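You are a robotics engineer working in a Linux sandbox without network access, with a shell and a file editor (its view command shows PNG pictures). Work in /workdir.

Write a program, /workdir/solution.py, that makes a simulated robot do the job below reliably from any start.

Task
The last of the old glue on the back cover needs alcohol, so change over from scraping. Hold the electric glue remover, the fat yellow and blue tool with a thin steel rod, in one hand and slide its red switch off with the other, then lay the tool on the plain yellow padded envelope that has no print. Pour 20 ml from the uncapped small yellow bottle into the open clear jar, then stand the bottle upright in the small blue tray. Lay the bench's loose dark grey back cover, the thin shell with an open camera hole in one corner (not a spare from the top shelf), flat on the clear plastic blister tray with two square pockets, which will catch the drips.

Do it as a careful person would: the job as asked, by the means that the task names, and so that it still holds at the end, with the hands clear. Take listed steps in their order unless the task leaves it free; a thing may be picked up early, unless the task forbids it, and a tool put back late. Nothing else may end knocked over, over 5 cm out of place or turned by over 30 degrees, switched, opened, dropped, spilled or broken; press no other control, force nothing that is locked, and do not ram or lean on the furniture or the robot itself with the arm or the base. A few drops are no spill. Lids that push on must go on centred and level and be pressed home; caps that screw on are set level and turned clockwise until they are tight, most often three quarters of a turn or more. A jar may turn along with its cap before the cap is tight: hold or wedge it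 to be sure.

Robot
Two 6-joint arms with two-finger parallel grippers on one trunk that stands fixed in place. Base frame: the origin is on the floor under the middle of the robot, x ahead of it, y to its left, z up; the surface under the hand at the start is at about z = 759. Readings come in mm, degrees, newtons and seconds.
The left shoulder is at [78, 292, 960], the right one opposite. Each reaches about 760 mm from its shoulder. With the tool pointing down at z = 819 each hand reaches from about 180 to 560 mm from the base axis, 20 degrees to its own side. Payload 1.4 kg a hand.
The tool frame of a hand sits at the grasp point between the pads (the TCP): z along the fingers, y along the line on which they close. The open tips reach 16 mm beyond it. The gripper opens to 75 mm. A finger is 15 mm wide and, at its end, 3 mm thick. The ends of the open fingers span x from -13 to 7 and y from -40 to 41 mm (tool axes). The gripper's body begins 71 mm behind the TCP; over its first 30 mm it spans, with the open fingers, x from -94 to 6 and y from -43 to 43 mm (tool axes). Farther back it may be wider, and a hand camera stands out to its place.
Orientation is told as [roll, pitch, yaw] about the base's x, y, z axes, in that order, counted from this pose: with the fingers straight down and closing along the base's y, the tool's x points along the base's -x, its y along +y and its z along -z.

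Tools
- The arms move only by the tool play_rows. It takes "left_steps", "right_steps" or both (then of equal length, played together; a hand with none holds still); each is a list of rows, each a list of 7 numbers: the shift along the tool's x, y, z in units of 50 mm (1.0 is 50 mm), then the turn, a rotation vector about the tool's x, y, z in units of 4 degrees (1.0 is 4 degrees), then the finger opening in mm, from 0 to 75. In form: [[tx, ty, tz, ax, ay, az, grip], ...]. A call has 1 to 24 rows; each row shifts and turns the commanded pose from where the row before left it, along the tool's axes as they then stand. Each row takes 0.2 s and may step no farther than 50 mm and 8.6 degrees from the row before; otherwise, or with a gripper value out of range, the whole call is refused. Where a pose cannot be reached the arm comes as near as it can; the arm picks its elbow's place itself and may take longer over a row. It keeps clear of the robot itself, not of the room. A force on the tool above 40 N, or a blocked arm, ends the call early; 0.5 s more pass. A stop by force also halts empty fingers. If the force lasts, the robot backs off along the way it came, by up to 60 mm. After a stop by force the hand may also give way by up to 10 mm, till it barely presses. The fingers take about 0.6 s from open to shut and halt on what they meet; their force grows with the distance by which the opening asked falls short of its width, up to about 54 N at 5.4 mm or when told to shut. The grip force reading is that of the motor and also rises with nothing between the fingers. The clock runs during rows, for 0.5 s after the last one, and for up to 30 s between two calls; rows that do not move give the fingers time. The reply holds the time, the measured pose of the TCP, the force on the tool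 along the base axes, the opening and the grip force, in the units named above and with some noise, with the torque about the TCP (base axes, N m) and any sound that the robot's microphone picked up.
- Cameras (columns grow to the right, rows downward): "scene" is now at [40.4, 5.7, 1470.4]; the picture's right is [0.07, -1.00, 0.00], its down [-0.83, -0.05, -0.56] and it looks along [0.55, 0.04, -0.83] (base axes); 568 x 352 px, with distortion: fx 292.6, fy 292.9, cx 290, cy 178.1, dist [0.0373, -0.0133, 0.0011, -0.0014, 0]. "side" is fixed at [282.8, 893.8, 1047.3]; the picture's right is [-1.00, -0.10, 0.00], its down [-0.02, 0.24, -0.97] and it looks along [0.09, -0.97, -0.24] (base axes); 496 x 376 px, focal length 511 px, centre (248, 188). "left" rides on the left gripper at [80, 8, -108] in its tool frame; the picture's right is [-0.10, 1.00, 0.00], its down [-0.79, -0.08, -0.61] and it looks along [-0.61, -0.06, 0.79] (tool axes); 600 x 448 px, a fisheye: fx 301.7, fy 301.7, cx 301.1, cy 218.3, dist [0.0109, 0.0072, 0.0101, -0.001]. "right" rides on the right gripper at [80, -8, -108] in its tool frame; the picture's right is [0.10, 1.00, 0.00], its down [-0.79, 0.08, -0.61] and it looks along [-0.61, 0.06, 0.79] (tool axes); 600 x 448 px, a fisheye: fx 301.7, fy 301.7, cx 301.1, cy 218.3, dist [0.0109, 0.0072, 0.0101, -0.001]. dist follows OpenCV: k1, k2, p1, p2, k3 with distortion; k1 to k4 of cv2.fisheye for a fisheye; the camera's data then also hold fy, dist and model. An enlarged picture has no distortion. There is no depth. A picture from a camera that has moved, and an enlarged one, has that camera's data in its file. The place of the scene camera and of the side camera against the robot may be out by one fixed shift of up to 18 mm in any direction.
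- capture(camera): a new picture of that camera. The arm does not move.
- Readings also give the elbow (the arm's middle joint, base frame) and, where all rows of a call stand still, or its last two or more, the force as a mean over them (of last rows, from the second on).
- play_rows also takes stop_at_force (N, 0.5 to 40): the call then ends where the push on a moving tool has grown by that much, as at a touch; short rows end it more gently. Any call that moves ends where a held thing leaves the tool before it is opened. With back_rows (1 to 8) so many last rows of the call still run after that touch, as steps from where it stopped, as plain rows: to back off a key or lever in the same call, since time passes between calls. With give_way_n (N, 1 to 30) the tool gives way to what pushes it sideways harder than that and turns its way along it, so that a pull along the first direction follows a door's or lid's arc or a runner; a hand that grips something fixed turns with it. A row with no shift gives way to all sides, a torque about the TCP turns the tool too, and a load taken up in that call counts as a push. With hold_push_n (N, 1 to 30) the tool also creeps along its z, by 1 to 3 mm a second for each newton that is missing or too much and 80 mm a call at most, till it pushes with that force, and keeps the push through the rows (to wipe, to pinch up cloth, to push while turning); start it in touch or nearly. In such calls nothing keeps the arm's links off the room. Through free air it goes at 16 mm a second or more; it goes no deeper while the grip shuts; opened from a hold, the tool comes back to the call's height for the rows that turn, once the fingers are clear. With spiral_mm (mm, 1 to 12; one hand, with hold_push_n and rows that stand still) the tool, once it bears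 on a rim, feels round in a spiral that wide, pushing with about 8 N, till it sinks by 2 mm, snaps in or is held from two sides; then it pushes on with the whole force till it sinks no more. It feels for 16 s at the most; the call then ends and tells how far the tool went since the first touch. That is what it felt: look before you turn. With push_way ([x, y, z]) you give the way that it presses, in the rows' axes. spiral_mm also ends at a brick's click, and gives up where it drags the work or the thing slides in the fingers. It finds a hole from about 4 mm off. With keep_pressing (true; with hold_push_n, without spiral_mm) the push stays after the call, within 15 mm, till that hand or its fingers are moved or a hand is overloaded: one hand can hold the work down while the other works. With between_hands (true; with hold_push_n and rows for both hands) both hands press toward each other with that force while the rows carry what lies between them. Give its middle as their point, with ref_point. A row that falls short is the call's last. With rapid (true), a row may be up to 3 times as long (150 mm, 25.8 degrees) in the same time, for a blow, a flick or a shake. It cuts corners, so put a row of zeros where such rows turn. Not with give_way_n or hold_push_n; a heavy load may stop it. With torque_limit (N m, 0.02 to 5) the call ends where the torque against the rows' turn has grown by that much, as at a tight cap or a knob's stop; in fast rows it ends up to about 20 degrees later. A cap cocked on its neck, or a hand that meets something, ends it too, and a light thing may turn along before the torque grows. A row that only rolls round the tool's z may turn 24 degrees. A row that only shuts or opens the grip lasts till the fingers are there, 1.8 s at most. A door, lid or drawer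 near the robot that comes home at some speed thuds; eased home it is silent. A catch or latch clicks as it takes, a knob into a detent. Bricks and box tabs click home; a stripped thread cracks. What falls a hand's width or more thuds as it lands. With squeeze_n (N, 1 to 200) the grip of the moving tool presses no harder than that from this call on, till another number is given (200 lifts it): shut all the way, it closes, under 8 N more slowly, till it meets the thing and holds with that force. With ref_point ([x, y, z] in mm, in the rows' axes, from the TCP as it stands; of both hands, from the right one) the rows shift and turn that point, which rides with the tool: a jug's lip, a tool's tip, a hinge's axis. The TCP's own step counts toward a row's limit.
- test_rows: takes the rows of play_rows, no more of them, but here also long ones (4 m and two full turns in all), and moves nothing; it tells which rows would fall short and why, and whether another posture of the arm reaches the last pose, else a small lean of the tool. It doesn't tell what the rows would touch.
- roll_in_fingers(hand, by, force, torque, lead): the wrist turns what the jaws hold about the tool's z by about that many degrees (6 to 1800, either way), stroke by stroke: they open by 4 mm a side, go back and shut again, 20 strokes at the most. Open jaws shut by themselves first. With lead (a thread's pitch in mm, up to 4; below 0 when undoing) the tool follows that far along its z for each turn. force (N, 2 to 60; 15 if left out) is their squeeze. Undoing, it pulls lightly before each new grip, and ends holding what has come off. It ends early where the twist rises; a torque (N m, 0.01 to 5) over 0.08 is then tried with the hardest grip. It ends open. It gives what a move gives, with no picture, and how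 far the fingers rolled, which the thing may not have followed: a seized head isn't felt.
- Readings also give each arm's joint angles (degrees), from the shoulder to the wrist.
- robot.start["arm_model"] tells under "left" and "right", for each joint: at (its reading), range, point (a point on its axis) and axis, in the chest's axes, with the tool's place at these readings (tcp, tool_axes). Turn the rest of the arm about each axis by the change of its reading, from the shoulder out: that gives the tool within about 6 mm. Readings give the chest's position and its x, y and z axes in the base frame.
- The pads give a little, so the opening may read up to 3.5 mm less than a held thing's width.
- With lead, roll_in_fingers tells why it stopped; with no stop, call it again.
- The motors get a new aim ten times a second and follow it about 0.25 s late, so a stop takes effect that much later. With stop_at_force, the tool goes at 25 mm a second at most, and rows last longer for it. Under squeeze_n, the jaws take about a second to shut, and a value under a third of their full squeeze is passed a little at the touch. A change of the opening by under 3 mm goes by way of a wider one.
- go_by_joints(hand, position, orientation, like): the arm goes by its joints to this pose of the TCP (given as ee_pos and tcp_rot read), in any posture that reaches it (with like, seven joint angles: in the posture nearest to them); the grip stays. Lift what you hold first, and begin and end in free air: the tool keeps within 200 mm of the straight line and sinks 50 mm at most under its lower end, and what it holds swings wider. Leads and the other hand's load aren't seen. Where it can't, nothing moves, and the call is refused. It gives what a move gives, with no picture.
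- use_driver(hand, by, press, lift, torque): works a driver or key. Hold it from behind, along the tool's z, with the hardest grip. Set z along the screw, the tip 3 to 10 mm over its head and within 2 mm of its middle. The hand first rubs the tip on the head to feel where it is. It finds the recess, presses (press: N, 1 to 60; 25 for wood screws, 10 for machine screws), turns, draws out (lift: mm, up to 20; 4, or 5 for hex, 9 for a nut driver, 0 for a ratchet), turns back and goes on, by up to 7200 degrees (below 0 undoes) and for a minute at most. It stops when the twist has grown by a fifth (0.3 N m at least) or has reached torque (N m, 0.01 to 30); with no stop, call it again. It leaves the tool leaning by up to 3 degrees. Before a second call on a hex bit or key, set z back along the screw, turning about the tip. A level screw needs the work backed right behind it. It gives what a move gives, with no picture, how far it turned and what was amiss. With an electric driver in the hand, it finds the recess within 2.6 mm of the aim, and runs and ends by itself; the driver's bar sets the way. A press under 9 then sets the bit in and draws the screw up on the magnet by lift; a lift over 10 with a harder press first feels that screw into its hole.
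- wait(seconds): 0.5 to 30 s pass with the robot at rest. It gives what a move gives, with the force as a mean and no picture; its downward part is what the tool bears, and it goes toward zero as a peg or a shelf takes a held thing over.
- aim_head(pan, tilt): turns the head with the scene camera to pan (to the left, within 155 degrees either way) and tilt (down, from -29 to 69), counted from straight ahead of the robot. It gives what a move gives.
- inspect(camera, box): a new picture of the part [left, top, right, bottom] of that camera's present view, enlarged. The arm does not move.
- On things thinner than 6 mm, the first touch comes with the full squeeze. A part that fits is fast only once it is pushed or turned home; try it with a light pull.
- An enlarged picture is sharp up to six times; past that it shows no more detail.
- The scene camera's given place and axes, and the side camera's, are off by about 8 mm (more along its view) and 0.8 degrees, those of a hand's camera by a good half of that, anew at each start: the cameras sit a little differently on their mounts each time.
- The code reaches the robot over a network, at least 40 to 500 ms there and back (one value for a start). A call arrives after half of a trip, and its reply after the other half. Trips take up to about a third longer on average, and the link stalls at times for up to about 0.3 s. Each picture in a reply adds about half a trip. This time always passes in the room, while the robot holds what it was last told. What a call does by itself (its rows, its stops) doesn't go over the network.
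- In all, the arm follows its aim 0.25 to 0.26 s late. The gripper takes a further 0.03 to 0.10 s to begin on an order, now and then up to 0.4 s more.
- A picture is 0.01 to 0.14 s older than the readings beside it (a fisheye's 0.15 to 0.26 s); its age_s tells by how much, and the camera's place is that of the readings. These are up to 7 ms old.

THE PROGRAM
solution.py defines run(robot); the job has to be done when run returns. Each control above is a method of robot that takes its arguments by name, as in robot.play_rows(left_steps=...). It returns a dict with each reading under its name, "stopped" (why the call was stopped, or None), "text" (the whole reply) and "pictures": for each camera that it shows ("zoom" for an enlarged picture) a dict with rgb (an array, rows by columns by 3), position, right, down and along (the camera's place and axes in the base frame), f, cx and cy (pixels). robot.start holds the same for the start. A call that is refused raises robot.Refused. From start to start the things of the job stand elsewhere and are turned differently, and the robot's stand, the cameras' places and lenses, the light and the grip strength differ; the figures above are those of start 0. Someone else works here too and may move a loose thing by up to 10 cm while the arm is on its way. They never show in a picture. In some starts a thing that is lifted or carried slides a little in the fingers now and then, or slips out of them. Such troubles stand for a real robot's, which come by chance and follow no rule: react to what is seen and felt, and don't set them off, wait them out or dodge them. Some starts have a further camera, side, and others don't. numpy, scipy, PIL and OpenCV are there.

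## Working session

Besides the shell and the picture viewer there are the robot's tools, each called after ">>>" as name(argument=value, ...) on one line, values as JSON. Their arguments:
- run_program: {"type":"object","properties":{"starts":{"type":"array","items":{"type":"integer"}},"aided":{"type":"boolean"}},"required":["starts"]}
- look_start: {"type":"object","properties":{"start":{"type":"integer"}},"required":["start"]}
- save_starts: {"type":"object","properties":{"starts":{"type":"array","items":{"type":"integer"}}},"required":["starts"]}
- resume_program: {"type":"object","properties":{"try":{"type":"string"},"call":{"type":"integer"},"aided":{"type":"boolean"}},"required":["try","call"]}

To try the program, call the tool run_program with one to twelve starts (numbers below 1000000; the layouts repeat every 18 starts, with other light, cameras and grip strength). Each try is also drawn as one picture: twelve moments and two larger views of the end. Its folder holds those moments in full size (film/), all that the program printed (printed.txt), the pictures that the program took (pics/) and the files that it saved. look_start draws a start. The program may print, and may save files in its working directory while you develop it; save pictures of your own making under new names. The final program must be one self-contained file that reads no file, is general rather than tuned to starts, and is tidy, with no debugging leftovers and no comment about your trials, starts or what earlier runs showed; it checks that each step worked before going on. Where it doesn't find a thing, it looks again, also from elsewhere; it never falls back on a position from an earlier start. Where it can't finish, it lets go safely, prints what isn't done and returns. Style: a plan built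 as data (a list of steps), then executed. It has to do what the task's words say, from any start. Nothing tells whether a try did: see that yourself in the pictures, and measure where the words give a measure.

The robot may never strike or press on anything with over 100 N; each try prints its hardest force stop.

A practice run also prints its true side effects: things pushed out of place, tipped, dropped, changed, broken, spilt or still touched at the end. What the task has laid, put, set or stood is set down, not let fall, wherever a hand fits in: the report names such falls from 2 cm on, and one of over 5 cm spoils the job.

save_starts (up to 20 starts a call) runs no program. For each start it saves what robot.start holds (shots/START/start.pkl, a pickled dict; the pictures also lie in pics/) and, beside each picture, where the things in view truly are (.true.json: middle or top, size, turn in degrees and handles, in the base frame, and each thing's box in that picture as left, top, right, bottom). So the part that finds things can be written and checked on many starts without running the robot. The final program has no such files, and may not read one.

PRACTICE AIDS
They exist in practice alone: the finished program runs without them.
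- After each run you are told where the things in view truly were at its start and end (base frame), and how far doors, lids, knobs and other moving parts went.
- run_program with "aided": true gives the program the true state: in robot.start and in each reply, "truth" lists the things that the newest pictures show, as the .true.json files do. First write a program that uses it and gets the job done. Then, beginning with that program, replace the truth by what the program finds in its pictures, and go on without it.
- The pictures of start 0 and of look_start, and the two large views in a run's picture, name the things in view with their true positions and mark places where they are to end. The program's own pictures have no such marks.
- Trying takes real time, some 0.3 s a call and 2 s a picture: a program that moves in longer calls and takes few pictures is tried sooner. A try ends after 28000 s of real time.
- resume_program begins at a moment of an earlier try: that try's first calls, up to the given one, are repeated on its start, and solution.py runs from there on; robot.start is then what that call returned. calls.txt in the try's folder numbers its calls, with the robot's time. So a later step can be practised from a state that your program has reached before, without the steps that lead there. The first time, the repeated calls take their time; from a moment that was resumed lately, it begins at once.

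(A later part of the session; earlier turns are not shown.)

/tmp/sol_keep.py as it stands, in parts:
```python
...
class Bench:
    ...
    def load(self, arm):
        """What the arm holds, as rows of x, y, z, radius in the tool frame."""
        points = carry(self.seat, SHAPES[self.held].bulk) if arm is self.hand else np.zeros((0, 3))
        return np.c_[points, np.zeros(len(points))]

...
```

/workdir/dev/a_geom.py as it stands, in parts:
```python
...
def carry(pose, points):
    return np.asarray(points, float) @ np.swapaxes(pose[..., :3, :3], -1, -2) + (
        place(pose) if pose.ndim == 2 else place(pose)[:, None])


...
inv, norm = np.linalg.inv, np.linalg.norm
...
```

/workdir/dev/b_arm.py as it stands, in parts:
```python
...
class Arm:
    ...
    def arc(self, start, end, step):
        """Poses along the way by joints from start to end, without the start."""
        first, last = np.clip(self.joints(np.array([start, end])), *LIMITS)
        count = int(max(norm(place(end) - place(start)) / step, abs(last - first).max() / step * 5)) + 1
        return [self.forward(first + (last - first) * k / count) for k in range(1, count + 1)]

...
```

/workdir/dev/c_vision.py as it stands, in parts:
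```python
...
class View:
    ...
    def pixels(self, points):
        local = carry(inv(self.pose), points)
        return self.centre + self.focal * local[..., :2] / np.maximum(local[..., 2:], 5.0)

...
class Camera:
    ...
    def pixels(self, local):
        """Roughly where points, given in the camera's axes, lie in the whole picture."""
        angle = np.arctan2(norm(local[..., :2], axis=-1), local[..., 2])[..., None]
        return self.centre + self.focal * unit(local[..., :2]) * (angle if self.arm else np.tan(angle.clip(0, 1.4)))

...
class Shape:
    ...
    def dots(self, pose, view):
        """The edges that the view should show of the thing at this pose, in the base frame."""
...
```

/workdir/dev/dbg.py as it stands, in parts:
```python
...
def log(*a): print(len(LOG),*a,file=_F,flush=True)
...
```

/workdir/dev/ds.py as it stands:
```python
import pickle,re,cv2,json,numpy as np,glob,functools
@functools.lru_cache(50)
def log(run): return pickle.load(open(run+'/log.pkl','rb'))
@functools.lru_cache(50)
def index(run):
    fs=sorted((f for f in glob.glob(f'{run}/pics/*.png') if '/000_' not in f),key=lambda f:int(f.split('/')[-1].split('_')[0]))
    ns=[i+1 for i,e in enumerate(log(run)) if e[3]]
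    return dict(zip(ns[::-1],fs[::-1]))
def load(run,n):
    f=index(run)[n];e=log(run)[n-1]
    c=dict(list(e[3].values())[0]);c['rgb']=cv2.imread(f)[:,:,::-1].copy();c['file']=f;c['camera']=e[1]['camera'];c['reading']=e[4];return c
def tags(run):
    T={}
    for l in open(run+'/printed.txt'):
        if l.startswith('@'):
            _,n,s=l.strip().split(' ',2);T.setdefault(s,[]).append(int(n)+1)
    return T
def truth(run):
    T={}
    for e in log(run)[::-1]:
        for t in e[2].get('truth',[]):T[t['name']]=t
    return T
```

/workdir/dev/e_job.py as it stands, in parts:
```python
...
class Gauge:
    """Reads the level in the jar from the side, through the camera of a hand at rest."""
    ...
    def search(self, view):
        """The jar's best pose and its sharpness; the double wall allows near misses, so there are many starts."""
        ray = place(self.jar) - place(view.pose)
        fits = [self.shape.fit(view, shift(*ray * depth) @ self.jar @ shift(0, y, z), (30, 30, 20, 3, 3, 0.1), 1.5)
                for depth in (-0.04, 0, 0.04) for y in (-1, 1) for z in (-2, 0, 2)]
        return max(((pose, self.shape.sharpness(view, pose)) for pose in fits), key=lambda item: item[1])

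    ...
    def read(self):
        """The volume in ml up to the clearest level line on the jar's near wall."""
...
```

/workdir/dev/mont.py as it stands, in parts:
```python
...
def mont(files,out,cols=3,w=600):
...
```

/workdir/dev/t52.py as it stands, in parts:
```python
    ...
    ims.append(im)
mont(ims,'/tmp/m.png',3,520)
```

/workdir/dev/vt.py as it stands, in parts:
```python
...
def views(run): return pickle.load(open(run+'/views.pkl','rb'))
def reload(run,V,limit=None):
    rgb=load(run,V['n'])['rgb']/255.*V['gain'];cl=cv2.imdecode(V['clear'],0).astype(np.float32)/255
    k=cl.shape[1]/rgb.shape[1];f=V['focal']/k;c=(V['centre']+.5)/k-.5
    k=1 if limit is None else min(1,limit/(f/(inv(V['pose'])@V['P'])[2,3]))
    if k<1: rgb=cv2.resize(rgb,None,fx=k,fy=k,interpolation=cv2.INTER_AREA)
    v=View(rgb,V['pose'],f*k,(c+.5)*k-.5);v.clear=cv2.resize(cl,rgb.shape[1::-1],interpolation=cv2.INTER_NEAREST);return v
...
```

>>> run_program(starts=[68,79,86,71,72,73,74,75])

```text
start 68: the program ran to its end; ended at 528 s after 317 calls; force stops 0; side effects: none; picture: runs/027_start68/film.png
truly, at the start (base frame, mm): electric glue remover middle [633.0, 229.0, 772.0], turned -38.0 degrees; glue remover switch middle [632.0, 229.0, 787.0], slid to 6.0 (shut 0.0, open 6.0); wide padded envelope middle [364.0, 382.0, 761.0], turned -28.0 degrees; yellow needle bottle middle [455.0, 105.0, 806.0], turned -163.0 degrees; alcohol jar middle [517.0, 227.0, 791.0], turned 53.0 degrees; screw tray middle [398.0, 26.0, 765.0], turned -15.0 degrees; phone back cover middle [350.0, -196.0, 760.0], turned -17.0 degrees; two-pocket blister tray middle [531.0, -205.0, 762.0], turned 65.0 degrees; charging cable middle [636.0, -300.0, 763.0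]; replacement screen middle [708.0, -157.0, 761.0], turned -29.0 degrees; clamping rubber band middle [745.0, -245.0, 766.0]; rubber-banded phone middle [745.0, -245.0, 766.0], turned -24.0 degrees; glue tube cap middle [780.0, -380.0, 773.0], turned -90.0 degrees; charging plug middle [646.0, 1.0, 767.0], turned -9.0 degrees; charging board middle [702.0, -45.0, 761.0], turned -94.0 degrees; needle cap middle [550.0, 500.0, 783.0], turned -90.0 degrees
truly, at the end (base frame, mm): electric glue remover middle [364.0, 380.0, 774.0], turned 62.0 degrees; wide padded envelope middle [364.0, 382.0, 760.0], turned -28.0 degrees; yellow needle bottle middle [399.0, 28.0, 809.0], turned -175.0 degrees; alcohol jar middle [517.0, 227.0, 791.0], turned 53.0 degrees; screw tray middle [398.0, 26.0, 765.0], turned -15.0 degrees; phone back cover middle [530.0, -195.0, 768.0], turned -116.0 degrees; two-pocket blister tray middle [530.0, -207.0, 762.0], turned 66.0 degrees; glue remover rod middle [400.0, 449.0, 775.0], turned to 670424.3 degrees (shut 0.0, open 360.0); needle cap middle [550.0, 500.0, 783.0], turned -90.0 degrees; jar lid middle [550.0, 600.0, 765.0], turned -90.0 degrees
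truly, parts that move: glue remover switch slides from 0 (shut) to 6 (open) mm: 6 at the start, -0 to 6 on the way, 0 at the end; screwdriver swivel turns from 0 (shut) to 360 (open) degrees: 0 at the start, 0 to 0 on the way, 0 at the end; glue remover rod turns from 0 (shut) to 360 (open) degrees: 288925 at the start, 288925 to 670424 on the way, 670424 at the end; charging port slides from 0 (shut) to 0 (open) mm: -0 at the start, -0 to -0 on the way, -0 at the end; glue tube nozzle slides from 0 (shut) to 0 (open) mm: -0 at the start, -0 to -0 on the way, -0 at the end
Done: 19.8 of 20 ml poured

start 79: the program ran to its end; ended at 463 s after 334 calls; force stops 0; side effects: none; picture: runs/027_start79/film.png
truly, at the start (base frame, mm): electric glue remover middle [633.0, 229.0, 772.0], turned -38.0 degrees; wide padded envelope middle [422.0, 407.0, 761.0], turned -51.0 degrees; yellow needle bottle middle [352.0, 24.0, 806.0], turned -68.0 degrees; alcohol jar middle [516.0, 210.0, 791.0], turned -64.0 degrees; screw tray middle [362.0, 143.0, 765.0], turned 140.0 degrees; phone back cover middle [350.0, -132.0, 760.0], turned -75.0 degrees; two-pocket blister tray middle [503.0, -211.0, 761.0], turned -8.0 degrees; charging cable middle [635.0, -301.0, 762.0]; replacement screen middle [708.0, -157.0, 761.0], turned -29.0 degrees; clamping rubber band middle [745.0, -245.0, 766.0]; rubber-banded phone middle [745.0, -245.0, 766.0], turned -24.0 degrees; glue tube cap middle [780.0, -380.0, 773.0], turned -90.0 degrees; charging plug middle [646.0, 1.0, 767.0], turned -9.0 degrees; needle cap middle [550.0, 500.0, 783.0], turned -90.0 degrees; glue tube middle [790.0, -117.0, 772.0], turned -66.0 degrees
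truly, at the end (base frame, mm): electric glue remover middle [421.0, 406.0, 774.0], turned 39.0 degrees; wide padded envelope middle [422.0, 407.0, 760.0], turned -51.0 degrees; yellow needle bottle middle [363.0, 146.0, 809.0], turned 151.0 degrees; alcohol jar middle [516.0, 210.0, 791.0], turned -64.0 degrees; screw tray middle [362.0, 143.0, 765.0], turned 140.0 degrees; phone back cover middle [509.0, -211.0, 764.0], turned 171.0 degrees; two-pocket blister tray middle [504.0, -209.0, 761.0], turned -9.0 degrees; glue remover rod middle [482.0, 455.0, 775.0], turned to 659652.6 degrees (shut 0.0, open 360.0); needle cap middle [550.0, 500.0, 783.0], turned -90.0 degrees; jar lid middle [550.0, 600.0, 765.0], turned -90.0 degrees
truly, parts that move: glue remover switch slides from 0 (shut) to 6 (open) mm: 6 at the start, -0 to 6 on the way, 0 at the end; screwdriver swivel turns from 0 (shut) to 360 (open) degrees: 0 at the start, 0 to 0 on the way, 0 at the end; glue remover rod turns from 0 (shut) to 360 (open) degrees: 269298 at the start, 269298 to 659653 on the way, 659653 at the end; charging port slides from 0 (shut) to 0 (open) mm: -0 at the start, -0 to -0 on the way, -0 at the end
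Done: 19.7 of 20 ml poured

start 86: the program ran to its end; ended at 533 s after 327 calls; force stops 0; side effects: none; picture: runs/027_start86/film.png
truly, at the start (base frame, mm): electric glue remover middle [633.0, 229.0, 772.0], turned -38.0 degrees; wide padded envelope middle [364.0, 382.0, 761.0], turned -28.0 degrees; yellow needle bottle middle [455.0, 105.0, 806.0], turned -163.0 degrees; alcohol jar middle [517.0, 227.0, 791.0], turned 53.0 degrees; screw tray middle [398.0, 26.0, 765.0], turned -15.0 degrees; phone back cover middle [350.0, -196.0, 760.0], turned -17.0 degrees; two-pocket blister tray middle [531.0, -205.0, 762.0], turned 65.0 degrees; charging cable middle [636.0, -300.0, 763.0]; replacement screen middle [708.0, -157.0, 761.0], turned -29.0 degrees; clamping rubber band middle [745.0, -245.0, 766.0]; rubber-banded phone middle [745.0, -245.0, 766.0], turned -24.0 degrees; glue tube cap middle [780.0, -380.0, 773.0], turned -90.0 degrees; charging plug middle [646.0, 1.0, 767.0], turned -9.0 degrees; needle cap middle [550.0, 500.0, 783.0], turned -90.0 degrees; jar lid middle [550.0, 600.0, 765.0], turned -90.0 degrees; glue tube middle [790.0, -117.0, 772.0], turned -66.0 degrees
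truly, at the end (base frame, mm): electric glue remover middle [363.0, 378.0, 774.0], turned 62.0 degrees; wide padded envelope middle [364.0, 382.0, 760.0], turned -28.0 degrees; yellow needle bottle middle [398.0, 28.0, 809.0], turned -162.0 degrees; alcohol jar middle [517.0, 227.0, 791.0], turned 53.0 degrees; screw tray middle [398.0, 26.0, 765.0], turned -15.0 degrees; phone back cover middle [536.0, -202.0, 768.0], turned -126.0 degrees; two-pocket blister tray middle [531.0, -208.0, 762.0], turned 64.0 degrees; glue remover rod middle [400.0, 446.0, 775.0], turned to 675386.5 degrees (shut 0.0, open 360.0); needle cap middle [550.0, 500.0, 783.0], turned -90.0 degrees; jar lid middle [550.0, 600.0, 765.0], turned -90.0 degrees
truly, parts that move: glue remover switch slides from 0 (shut) to 6 (open) mm: 6 at the start, 0 to 6 on the way, 0 at the end; screwdriver swivel turns from 0 (shut) to 360 (open) degrees: 0 at the start, 0 to 0 on the way, 0 at the end; glue remover rod turns from 0 (shut) to 360 (open) degrees: 290596 at the start, 290596 to 675386 on the way, 675386 at the end; charging port slides from 0 (shut) to 0 (open) mm: -0 at the start, -0 to -0 on the way, -0 at the end; glue tube nozzle slides from 0 (shut) to 0 (open) mm: -0 at the start, -0 to -0 on the way, -0 at the end
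Done: 19.2 of 20 ml poured
268 take the cover is no longer where it was seen

start 71: the program ran to its end; ended at 473 s after 318 calls; force stops 0; side effects: none; picture: runs/027_start71/film.png
truly, at the start (base frame, mm): electric glue remover middle [583.0, 178.0, 772.0], turned -38.0 degrees; wide padded envelope middle [393.0, 240.0, 761.0], turned 178.0 degrees; yellow needle bottle middle [394.0, -47.0, 806.0], turned 77.0 degrees; alcohol jar middle [410.0, 73.0, 791.0], turned -19.0 degrees; screw tray middle [266.0, -105.0, 765.0], turned -83.0 degrees; phone back cover middle [301.0, -302.0, 760.0], turned 2.0 degrees; two-pocket blister tray middle [453.0, -198.0, 761.0], turned -177.0 degrees; needle cap middle [500.0, 450.0, 783.0], turned -90.0 degrees; jar lid middle [500.0, 550.0, 765.0], turned -90.0 degrees; charging plug middle [596.0, -49.0, 767.0], turned -9.0 degrees; screwdriver swivel middle [642.0, 169.0, 768.0], turned to 0.0 degrees (shut 0.0, open 360.0)
truly, at the end (base frame, mm): electric glue remover middle [396.0, 246.0, 774.0], turned -92.0 degrees; glue remover switch middle [396.0, 253.0, 789.0], slid to 0.0 (shut 0.0, open 6.0); wide padded envelope middle [393.0, 240.0, 760.0], turned 178.0 degrees; yellow needle bottle middle [264.0, -108.0, 809.0], turned -90.0 degrees; alcohol jar middle [410.0, 73.0, 791.0], turned -19.0 degrees; screw tray middle [266.0, -105.0, 765.0], turned -82.0 degrees; phone back cover middle [458.0, -201.0, 764.0], turned 4.0 degrees; two-pocket blister tray middle [461.0, -199.0, 761.0], turned -178.0 degrees; needle cap middle [500.0, 450.0, 783.0], turned -90.0 degrees; jar lid middle [500.0, 550.0, 765.0], turned -90.0 degrees; glue remover rod middle [393.0, 168.0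, 775.0], turned to 643907.8 degrees (shut 0.0, open 360.0); charging cable middle [586.0, -351.0, 762.0]
truly, parts that move: screwdriver swivel turns from 0 (shut) to 360 (open) degrees: 0 at the start, 0 to 0 on the way, 0 at the end; glue remover switch slides from 0 (shut) to 6 (open) mm: 6 at the start, -0 to 6 on the way, 0 at the end; glue remover rod turns from 0 (shut) to 360 (open) degrees: 282347 at the start, 282347 to 643908 on the way, 643908 at the end; charging port slides from 0 (shut) to 0 (open) mm: -0 at the start, -0 to -0 on the way, -0 at the end
Done: 19.0 of 20 ml poured

start 72: the program ran to its end; ended at 565 s after 311 calls; force stops 0; side effects: none; picture: runs/027_start72/film.png
truly, at the start (base frame, mm): electric glue remover middle [583.0, 179.0, 772.0], turned -38.0 degrees; glue remover switch middle [582.0, 179.0, 787.0], slid to 6.0 (shut 0.0, open 6.0); wide padded envelope middle [284.0, 321.0, 761.0], turned -171.0 degrees; yellow needle bottle middle [477.0, 3.0, 806.0], turned 17.0 degrees; alcohol jar middle [481.0, 126.0, 791.0], turned -105.0 degrees; screw tray middle [357.0, 145.0, 765.0], turned 178.0 degrees; phone back cover middle [304.0, -244.0, 760.0], turned 8.0 degrees; two-pocket blister tray middle [483.0, -223.0, 762.0], turned -61.0 degrees; charging cable middle [585.0, -346.0, 763.0]; replacement screen middle [658.0, -207.0, 761.0], turned -29.0 degrees; clamping rubber band middle [695.0, -295.0, 766.0]; rubber-banded phone middle [695.0, -295.0, 766.0], turned -24.0 degrees; charging plug middle [596.0, -49.0, 767.0], turned -9.0 degrees; charging board middle [652.0, -95.0, 761.0], turned -94.0 degrees; glue tube cap middle [730.0, -430.0, 773.0], turned -90.0 degrees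; glue tube middle [740.0, -167.0, 772.0], turned -66.0 degrees
truly, at the end (base frame, mm): electric glue remover middle [284.0, 317.0, 774.0], turned 84.0 degrees; glue remover switch middle [284.0, 310.0, 789.0], slid to 0.0 (shut 0.0, open 6.0); wide padded envelope middle [283.0, 321.0, 760.0], turned -171.0 degrees; yellow needle bottle middle [358.0, 146.0, 809.0], turned 53.0 degrees; alcohol jar middle [481.0, 126.0, 791.0], turned -105.0 degrees; screw tray middle [357.0, 145.0, 765.0], turned 178.0 degrees; phone back cover middle [477.0, -221.0, 768.0], turned 119.0 degrees; two-pocket blister tray middle [483.0, -223.0, 762.0], turned -61.0 degrees; glue remover rod middle [293.0, 394.0, 775.0], turned to 672550.3 degrees (shut 0.0, open 360.0); needle cap middle [500.0, 450.0, 783.0], turned -90.0 degrees; jar lid middle [500.0, 550.0, 765.0], turned -90.0 degrees; charging cable middle [585.0, -346.0, 764.0]
truly, parts that move: glue remover switch slides from 0 (shut) to 6 (open) mm: 6 at the start, -0 to 6 on the way, 0 at the end; screwdriver swivel turns from 0 (shut) to 360 (open) degrees: 0 at the start, 0 to 0 on the way, 0 at the end; glue remover rod turns from 0 (shut) to 360 (open) degrees: 297444 at the start, 297444 to 672550 on the way, 672550 at the end; charging port slides from 0 (shut) to 0 (open) mm: -0 at the start, -0 to -0 on the way, -0 at the end
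Done: 19.1 of 20 ml poured

start 73: the program ran to its end; ended at 446 s after 315 calls; force stops 0; side effects: none; picture: runs/027_start73/film.png
truly, at the start (base frame, mm): electric glue remover middle [583.0, 179.0, 772.0], turned -38.0 degrees; wide padded envelope middle [316.0, 384.0, 761.0], turned -53.0 degrees; yellow needle bottle middle [440.0, -11.0, 806.0], turned -85.0 degrees; alcohol jar middle [401.0, 152.0, 791.0], turned 131.0 degrees; screw tray middle [329.0, -92.0, 765.0], turned 154.0 degrees; phone back cover middle [406.0, -294.0, 760.0], turned -77.0 degrees; two-pocket blister tray middle [476.0, -149.0, 762.0], turned 100.0 degrees; charging cable middle [585.0, -351.0, 763.0]; replacement screen middle [658.0, -207.0, 761.0], turned -29.0 degrees; clamping rubber band middle [695.0, -295.0, 766.0]; rubber-banded phone middle [695.0, -295.0, 766.0], turned -24.0 degrees; charging plug middle [596.0, -49.0, 767.0], turned -9.0 degrees; charging board middle [652.0, -95.0, 761.0], turned -94.0 degrees; glue tube cap middle [730.0, -430.0, 773.0], turned -90.0 degrees; glue tube middle [740.0, -167.0, 772.0], turned -66.0 degrees; SIM tray middle [691.0, -66.0, 763.0], turned -103.0 degrees
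truly, at the end (base frame, mm): electric glue remover middle [318.0, 380.0, 774.0], turned 52.0 degrees; wide padded envelope middle [316.0, 384.0, 760.0], turned -53.0 degrees; yellow needle bottle middle [327.0, -92.0, 809.0], turned 91.0 degrees; alcohol jar middle [401.0, 152.0, 791.0], turned 131.0 degrees; screw tray middle [329.0, -92.0, 765.0], turned 154.0 degrees; phone back cover middle [481.0, -149.0, 767.0], turned -72.0 degrees; two-pocket blister tray middle [476.0, -147.0, 762.0], turned 100.0 degrees; glue remover rod middle [366.0, 441.0, 774.0], turned to 622890.1 degrees (shut 0.0, open 360.0); needle cap middle [500.0, 450.0, 783.0], turned -90.0 degrees; jar lid middle [500.0, 550.0, 765.0], turned -90.0 degrees; charging cable middle [585.0, -351.0, 763.0]
truly, parts that move: glue remover switch slides from 0 (shut) to 6 (open) mm: 6 at the start, -0 to 6 on the way, 0 at the end; screwdriver swivel turns from 0 (shut) to 360 (open) degrees: 0 at the start, 0 to 0 on the way, 0 at the end; glue remover rod turns from 0 (shut) to 360 (open) degrees: 274313 at the start, 274313 to 622890 on the way, 622890 at the end; charging port slides from 0 (shut) to 0 (open) mm: -0.1 at the start, -0.1 to -0.1 on the way, -0.1 at the end
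Done: 19.3 of 20 ml poured

start 74: the program ran to its end; ended at 509 s after 325 calls; force stops 0; side effects: none; picture: runs/027_start74/film.png
truly, at the start (base frame, mm): electric glue remover middle [583.0, 179.0, 772.0], turned -38.0 degrees; glue remover switch middle [582.0, 179.0, 787.0], slid to 6.0 (shut 0.0, open 6.0); wide padded envelope middle [360.0, 312.0, 761.0], turned -32.0 degrees; yellow needle bottle middle [357.0, -78.0, 806.0], turned -57.0 degrees; alcohol jar middle [413.0, 49.0, 791.0], turned -117.0 degrees; screw tray middle [277.0, 31.0, 765.0], turned 13.0 degrees; phone back cover middle [305.0, -244.0, 760.0], turned -28.0 degrees; two-pocket blister tray middle [451.0, -220.0, 761.0], turned 178.0 degrees; charging cable middle [585.0, -351.0, 762.0]; replacement screen middle [658.0, -207.0, 761.0], turned -29.0 degrees; clamping rubber band middle [695.0, -295.0, 766.0]; rubber-banded phone middle [695.0, -295.0, 766.0], turned -24.0 degrees; charging plug middle [596.0, -49.0, 767.0], turned -9.0 degrees; charging board middle [652.0, -95.0, 761.0], turned -94.0 degrees; needle cap middle [500.0, 450.0, 783.0], turned -90.0 degrees; glue tube cap middle [730.0, -430.0, 773.0], turned -90.0 degrees
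truly, at the end (base frame, mm): electric glue remover middle [356.0, 305.0, 774.0], turned 58.0 degrees; glue remover switch middle [353.0, 299.0, 789.0], slid to 0.0 (shut 0.0, open 6.0); wide padded envelope middle [360.0, 312.0, 760.0], turned -32.0 degrees; yellow needle bottle middle [276.0, 28.0, 809.0], turned 173.0 degrees; alcohol jar middle [413.0, 49.0, 791.0], turned -117.0 degrees; screw tray middle [277.0, 31.0, 765.0], turned 13.0 degrees; phone back cover middle [450.0, -224.0, 764.0], turned 0.0 degrees; two-pocket blister tray middle [450.0, -220.0, 761.0], turned 179.0 degrees; glue remover rod middle [397.0, 371.0, 775.0], turned to 631549.0 degrees (shut 0.0, open 360.0); needle cap middle [500.0, 450.0, 783.0], turned -90.0 degrees; jar lid middle [500.0, 550.0, 765.0], turned -90.0 degrees; charging cable middle [585.0, -351.0, 762.0]
truly, parts that move: glue remover switch slides from 0 (shut) to 6 (open) mm: 6 at the start, -0 to 6 on the way, 0 at the end; screwdriver swivel turns from 0 (shut) to 360 (open) degrees: 0 at the start, 0 to 0 on the way, 0 at the end; glue remover rod turns from 0 (shut) to 360 (open) degrees: 281484 at the start, 281484 to 631549 on the way, 631549 at the end; charging port slides from 0 (shut) to 0 (open) mm: -0 at the start, -0 to -0 on the way, -0 at the end
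Done: 19.0 of 20 ml poured
263 take the cover is no longer where it was seen

start 75: the program ran to its end; ended at 475 s after 312 calls; force stops 0; side effects: none; picture: runs/027_start75/film.png
truly, at the start (base frame, mm): electric glue remover middle [583.0, 179.0, 772.0], turned -38.0 degrees; glue remover switch middle [582.0, 179.0, 787.0], slid to 6.0 (shut 0.0, open 6.0); wide padded envelope middle [347.0, 313.0, 761.0], turned 78.0 degrees; yellow needle bottle middle [428.0, -133.0, 806.0], turned 128.0 degrees; alcohol jar middle [360.0, 147.0, 791.0], turned 82.0 degrees; screw tray middle [389.0, 3.0, 765.0], turned -169.0 degrees; phone back cover middle [303.0, -103.0, 760.0], turned 72.0 degrees; two-pocket blister tray middle [478.0, -288.0, 761.0], turned -91.0 degrees; charging cable middle [586.0, -347.0, 763.0]; replacement screen middle [658.0, -207.0, 761.0], turned -29.0 degrees; clamping rubber band middle [695.0, -295.0, 766.0]; rubber-banded phone middle [695.0, -295.0, 766.0], turned -24.0 degrees; charging plug middle [596.0, -49.0, 767.0], turned -9.0 degrees; charging board middle [652.0, -95.0, 761.0], turned -94.0 degrees; glue tube cap middle [730.0, -430.0, 773.0], turned -90.0 degrees; glue tube middle [740.0, -167.0, 772.0], turned -66.0 degrees
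truly, at the end (base frame, mm): electric glue remover middle [344.0, 316.0, 774.0], turned -27.0 degrees; glue remover switch middle [337.0, 320.0, 789.0], slid to 0.0 (shut 0.0, open 6.0); wide padded envelope middle [347.0, 313.0, 760.0], turned 78.0 degrees; yellow needle bottle middle [391.0, 3.0, 809.0], turned -74.0 degrees; alcohol jar middle [360.0, 147.0, 791.0], turned 82.0 degrees; screw tray middle [389.0, 3.0, 765.0], turned -169.0 degrees; phone back cover middle [475.0, -283.0, 767.0], turned 97.0 degrees; two-pocket blister tray middle [480.0, -289.0, 761.0], turned -90.0 degrees; needle cap middle [500.0, 450.0, 783.0], turned -90.0 degrees; glue remover rod middle [412.0, 281.0, 775.0], turned to 652609.4 degrees (shut 0.0, open 360.0); jar lid middle [500.0, 550.0, 765.0], turned -90.0 degrees; charging cable middle [587.0, -348.0, 764.0]
truly, parts that move: glue remover switch slides from 0 (shut) to 6 (open) mm: 6 at the start, -0 to 6 on the way, 0 at the end; screwdriver swivel turns from 0 (shut) to 360 (open) degrees: 0 at the start, 0 to 0 on the way, 0 at the end; glue remover rod turns from 0 (shut) to 360 (open) degrees: 284018 at the start, 284018 to 652609 on the way, 652609 at the end; charging port slides from 0 (shut) to 0 (open) mm: -0 at the start, -0 to -0 on the way, -0 at the end
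Done: 19.4 of 20 ml poured
```

```bash
cd /workdir/dev; grep -n "JAR_RADIUS\|FIRST_LEVEL" d_shapes.py | head -4; python - <<'E'
import json,glob,re,numpy as np
for t in json.load(open('../shots/0/pics/000_scene.true.json'))['things']:
    if 'jar' in t['name'] or 'bottle' in t['name']:print(t)
for r in sorted(glob.glob('../runs/027_*')):
    L=[];n=0
    for l in open(r+'/log.txt'):
        m=re.search(r'mv (\w) (\S+) .* lag \[(.*?)\] \[(.*?)\]',l)
        if m:L.append((np.linalg.norm(np.array(m[3].split(),float)),np.linalg.norm(np.array(m[4].split(),float)),m[2]))
        n+='!!' in l or ' # ' in l
    print(r[-7:],'maxlag %.0f'%max(x[0] for x in L),'ang %.1f'%max(x[1] for x in L),'resync',[x[2] for x in L if x[0]==0],n)
E
grep -h "gauge" ../runs/027_start79/log.txt | cut -c1-80 | awk 'NR%2==0'
```

```text
48:JAR_RADIUS, FIRST_LEVEL = 28.17, 26.5       # of the liquid in the jar
61:    "jar": jar_shape(ring(JAR_RADIUS, FIRST_LEVEL)),
{'name': 'yellow needle bottle', 'centre': [477.0, 3.0, 806.0], 'size': [36.0, 36.0, 95.0], 'yaw': 17.0, 'tilt': 0, 'foot_top_z': [759.0, 854.0], 'box': [287, 170, 300, 197]}
{'name': 'alcohol jar', 'centre': [481.0, 126.0, 791.0], 'size': [60.0, 60.0, 64.0], 'yaw': -105.0, 'tilt': 0, 'foot_top_z': [759.0, 823.0], 'box': [237, 168, 261, 198]}
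start68 maxlag 19 ang 2.2 resync [] 0
start71 maxlag 17 ang 2.4 resync [] 0
start72 maxlag 18 ang 2.2 resync [] 0
start73 maxlag 16 ang 2.2 resync [] 0
start74 maxlag 19 ang 2.3 resync [] 1
start75 maxlag 18 ang 2.5 resync [] 0
start79 maxlag 20 ang 2.1 resync [] 0
start86 maxlag 20 ang 2.7 resync [] 1
137 gauge 0.13 level 27.28 sharp 0.60/0.58 tilt 34.9 t 235.5
146 gauge 0.03 level 27.28 sharp 0.59/0.58 tilt 53.9 t 243.5
154 gauge 0.14 level 27.32 sharp 0.57/0.58 tilt 67.5 t 250.4
162 gauge 0.02 level 27.27 sharp 0.59/0.58 tilt 70.7 t 256.4
170 gauge -0.08 level 27.23 sharp 0.60/0.58 tilt 72.3 t 262.4
179 gauge 0.04 level 27.28 sharp 0.61/0.58 tilt 75.0 t 268.9
189 gauge 0.14 level 27.32 sharp 0.51/0.58 tilt 78.3 t 276.5
197 gauge -2.44 level 26.28 sharp 0.43/0.47 tilt 82.0 t 284.1
204 gauge 5.03 level 29.28 sharp 0.40/0.41 tilt 83.2 t 289.4
208 gauge 9.22 level 30.96 sharp 0.41/0.41 tilt 86.4 t 293.4
212 gauge 13.51 level 32.68 sharp 0.39/0.41 tilt 86.4 t 296.4
216 gauge 15.77 level 33.59 sharp 0.41/0.41 tilt 86.4 t 299.3
220 gauge 17.06 level 34.11 sharp 0.39/0.41 tilt 86.4 t 302.3
224 gauge 16.74 level 33.98 sharp 0.43/0.41 tilt 86.7 t 304.9
228 gauge 17.50 level 34.28 sharp 0.42/0.41 tilt 87.4 t 307.6
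232 gauge 17.48 level 34.28 sharp 0.42/0.41 tilt 88.2 t 310.1
236 gauge 18.41 level 34.65 sharp 0.42/0.41 tilt 89.0 t 312.7
240 gauge 18.60 level 34.73 sharp 0.40/0.41 tilt 89.4 t 315.4
244 gauge 18.91 level 34.85 sharp 0.43/0.41 tilt 89.4 t 318.3
248 gauge 20.41 level 35.45 sharp 0.42/0.41 tilt 90.2 t 320.8
```

View /workdir/runs/027_start86/film.png

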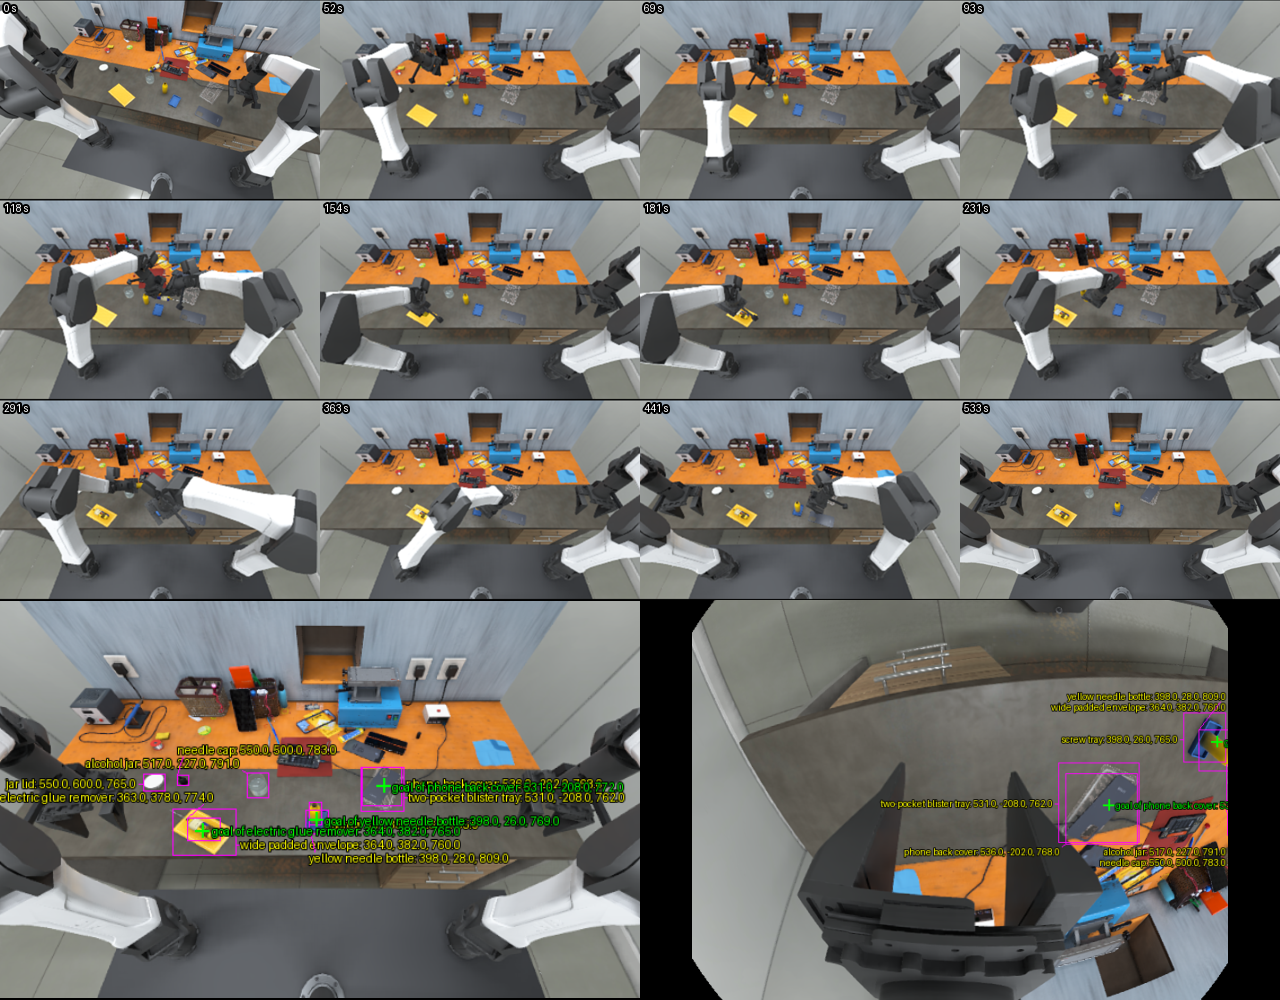

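```bash
cd /workdir/dev; for s in 79 86 68; do grep -h "gauge" ../runs/027_start$s/log.txt | awk '{printf "%s:%s(%s) ",$1,$3,$7}'; echo; echo; done; cat t59.py; cat mont.py | head -20
```

```text
131:0.00(0.59/0.58) 137:0.13(0.60/0.58) 142:0.03(0.59/0.58) 146:0.03(0.59/0.58) 150:-0.02(0.58/0.58) 154:0.14(0.57/0.58) 158:-0.01(0.60/0.58) 162:0.02(0.59/0.58) 166:0.06(0.60/0.58) 170:-0.08(0.60/0.58) 174:0.03(0.59/0.58) 179:0.04(0.61/0.58) 184:-0.11(0.59/0.58) 189:0.14(0.51/0.58) 193:0.05(0.46/0.47) 197:-2.44(0.43/0.47) 202:4.39(0.41/0.47) 204:5.03(0.40/0.41) 206:6.13(0.43/0.41) 208:9.22(0.41/0.41) 210:12.31(0.40/0.41) 212:13.51(0.39/0.41) 214:14.98(0.40/0.41) 216:15.77(0.41/0.41) 218:16.45(0.41/0.41) 220:17.06(0.39/0.41) 222:17.49(0.41/0.41) 224:16.74(0.43/0.41) 226:17.43(0.41/0.41) 228:17.50(0.42/0.41) 230:17.37(0.41/0.41) 232:17.48(0.42/0.41) 234:17.82(0.40/0.41) 236:18.41(0.42/0.41) 238:18.07(0.41/0.41) 240:18.60(0.40/0.41) 242:19.45(0.41/0.41) 244:18.91(0.43/0.41) 246:18.93(0.42/0.41) 248:20.41(0.42/0.41) 251:19.66(0.37/0.41) 

134:0.00(0.66/0.66) 139:0.44(0.67/0.66) 145:0.05(0.67/0.66) 149:-0.10(0.67/0.66) 153:0.05(0.68/0.66) 159:0.15(0.68/0.66) 164:0.09(0.61/0.66) 168:0.08(0.56/0.56) 172:0.03(0.62/0.56) 177:-0.07(0.52/0.56) 181:0.23(0.50/0.56) 186:0.01(0.50/0.56) 190:-0.25(0.53/0.56) 194:-1.67(0.48/0.51) 198:2.96(0.51/0.51) 200:4.99(0.50/0.51) 202:8.33(0.47/0.51) 204:9.29(0.48/0.51) 206:9.30(0.49/0.51) 208:12.41(0.49/0.51) 210:14.73(0.49/0.51) 212:16.55(0.49/0.51) 214:17.41(0.48/0.51) 216:17.60(0.48/0.51) 218:17.69(0.49/0.51) 220:18.49(0.48/0.51) 222:19.71(0.48/0.51) 225:19.21(0.43/0.43) 

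133:0.00(0.62/0.62) 138:-0.00(0.52/0.52) 143:0.03(0.51/0.52) 147:-0.11(0.44/0.52) 151:-0.01(0.40/0.40) 155:-0.07(0.42/0.40) 159:-0.09(0.43/0.40) 163:0.01(0.46/0.40) 168:-0.05(0.44/0.40) 173:-0.02(0.45/0.40) 178:-0.06(0.42/0.40) 183:-0.10(0.41/0.40) 187:-0.12(0.40/0.40) 191:-0.10(0.40/0.40) 195:-0.07(0.38/0.40) 199:-2.49(0.36/0.40) 204:4.47(0.38/0.40) 206:7.08(0.38/0.40) 208:7.58(0.37/0.40) 210:7.94(0.39/0.40) 212:10.09(0.38/0.40) 214:13.30(0.37/0.40) 216:13.51(0.38/0.40) 218:13.84(0.38/0.40) 220:15.47(0.37/0.40) 222:18.00(0.37/0.40) 224:18.77(0.36/0.40) 226:17.93(0.38/0.40) 228:17.81(0.38/0.40) 230:18.41(0.40/0.40) 232:20.51(0.39/0.40) 235:19.78(0.31/0.31) 

from vt import *
exec(open('e_job.py').read())
for run in sys.argv[1:]:
    run='/workdir/runs/'+run
    V=[v for v in views(run) if v['name']=='gauge']
    class Cam:
        pose=V[0]['pose']
        def view(s,*a): return s.v
    c=Cam();W=[v for v in views(run) if v['who'][0]=='watch'] if 0 else [v for v in views(run) if v.get('who',[''])[0]=='watch']
    c.v=reload(run,V[0]);g=Gauge(c,W[-1]['P']);out=[];old=[]
    for v in V:
        c.v=reload(run,v)
        try:out.append(g.read())
        except Trouble:out.append(np.nan)
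        old.append(np.pi*JAR_RADIUS**2*v['m']/1000)
    out=np.array(out)-np.median(out[:5]);old=np.array(old)-np.median(old[:5]);k=max(0,np.argmax(np.maximum(abs(old),abs(out))>0.8)-1)
    print(run[14:],'\n old',' '.join('%.1f'%x for x in old[k:]),'\n new',' '.join('%.1f'%x for x in out[k:]),'sharp %.2f'%g.shape.sharpness(c.v,g.jar),flush=True)
import cv2,numpy as np,sys
def mont(files,out,cols=3,w=600):
    ims=[]
    for f in files:
        i=cv2.imread(f) if isinstance(f,str) else f
        i=cv2.resize(i,(w,int(i.shape[0]*w/i.shape[1])),interpolation=cv2.INTER_AREA if w<i.shape[1] else cv2.INTER_CUBIC)
        if isinstance(f,str): cv2.putText(i,'/'.join(f.split('/')[-3::2]),(5,15),0,0.5,(0,255,255),1)
        ims.append(i)
    h=max(i.shape[0] for i in ims)
    ims=[cv2.copyMakeBorder(i,0,h-i.shape[0],0,0,0) for i in ims]
    while len(ims)%cols: ims.append(np.zeros_like(ims[0]))
    cv2.imwrite(out,np.vstack([np.hstack(ims[i:i+cols]) for i in range(0,len(ims),cols)]))
if __name__=='__main__': mont(sys.argv[4:],sys.argv[1],int(sys.argv[2]),int(sys.argv[3]))
```

```bash
cd /workdir/dev; for s in 71 72 73 74 75; do grep -h "gauge" ../runs/027_start$s/log.txt | awk '$3!~/^-?0\.[0-4]/{printf "%s ",$3}'; echo; done
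cat > t70.py <<'E'
from vt import *
from mont import mont
exec(open('e_job.py').read())
run='/workdir/runs/'+sys.argv[1];ims=[]
for v in views(run):
    if v['name']=='gauge' and v['n'] in eval(sys.argv[2]):
        w=reload(run,v);k=600/w.rgb.shape[1];im=cv2.resize((w.rgb[:,:,::-1]*255).clip(0,255).astype(np.uint8),None,fx=k,fy=k,interpolation=cv2.INTER_CUBIC)
        for u in w.pixels(carry(v['P'],Gauge.arc[::6,:3]+[0,0,v['m']])):cv2.circle(im,tuple(int(((x+.5)*k-.5)*8) for x in u),8,(0,0,255),-1,cv2.LINE_AA,3)
        for u in w.pixels(Gauge.shape.dots(v['P'],w)[::4,:3]):cv2.circle(im,tuple(int(((x+.5)*k-.5)*8) for x in u),8,(0,255,0),-1,cv2.LINE_AA,3)
        cv2.putText(im,'%d %.2f'%(v['n'],v['m']),(5,25),0,.8,(0,255,255),2);ims.append(im)
mont(ims,'/tmp/m.png',3,600)
E
python t70.py 027_start79 "(184,193,197,202,222,251)"
```

```text
3.03 4.89 8.05 10.45 11.07 10.82 13.58 16.61 17.96 17.49 17.11 19.19 18.99 
0.87 4.43 7.20 9.98 11.99 12.88 13.21 14.00 14.70 17.11 17.71 17.31 19.34 19.06 
3.31 5.32 8.62 9.66 10.23 12.56 15.65 17.11 17.68 18.22 18.33 17.97 18.34 19.89 19.33 
-1.94 5.52 7.70 8.86 9.36 11.60 13.81 14.32 14.35 16.53 17.42 16.86 16.91 18.97 19.01 
-0.55 3.49 6.69 8.43 9.00 9.52 12.45 16.18 17.29 18.03 17.17 17.18 18.83 19.87 19.38 
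```

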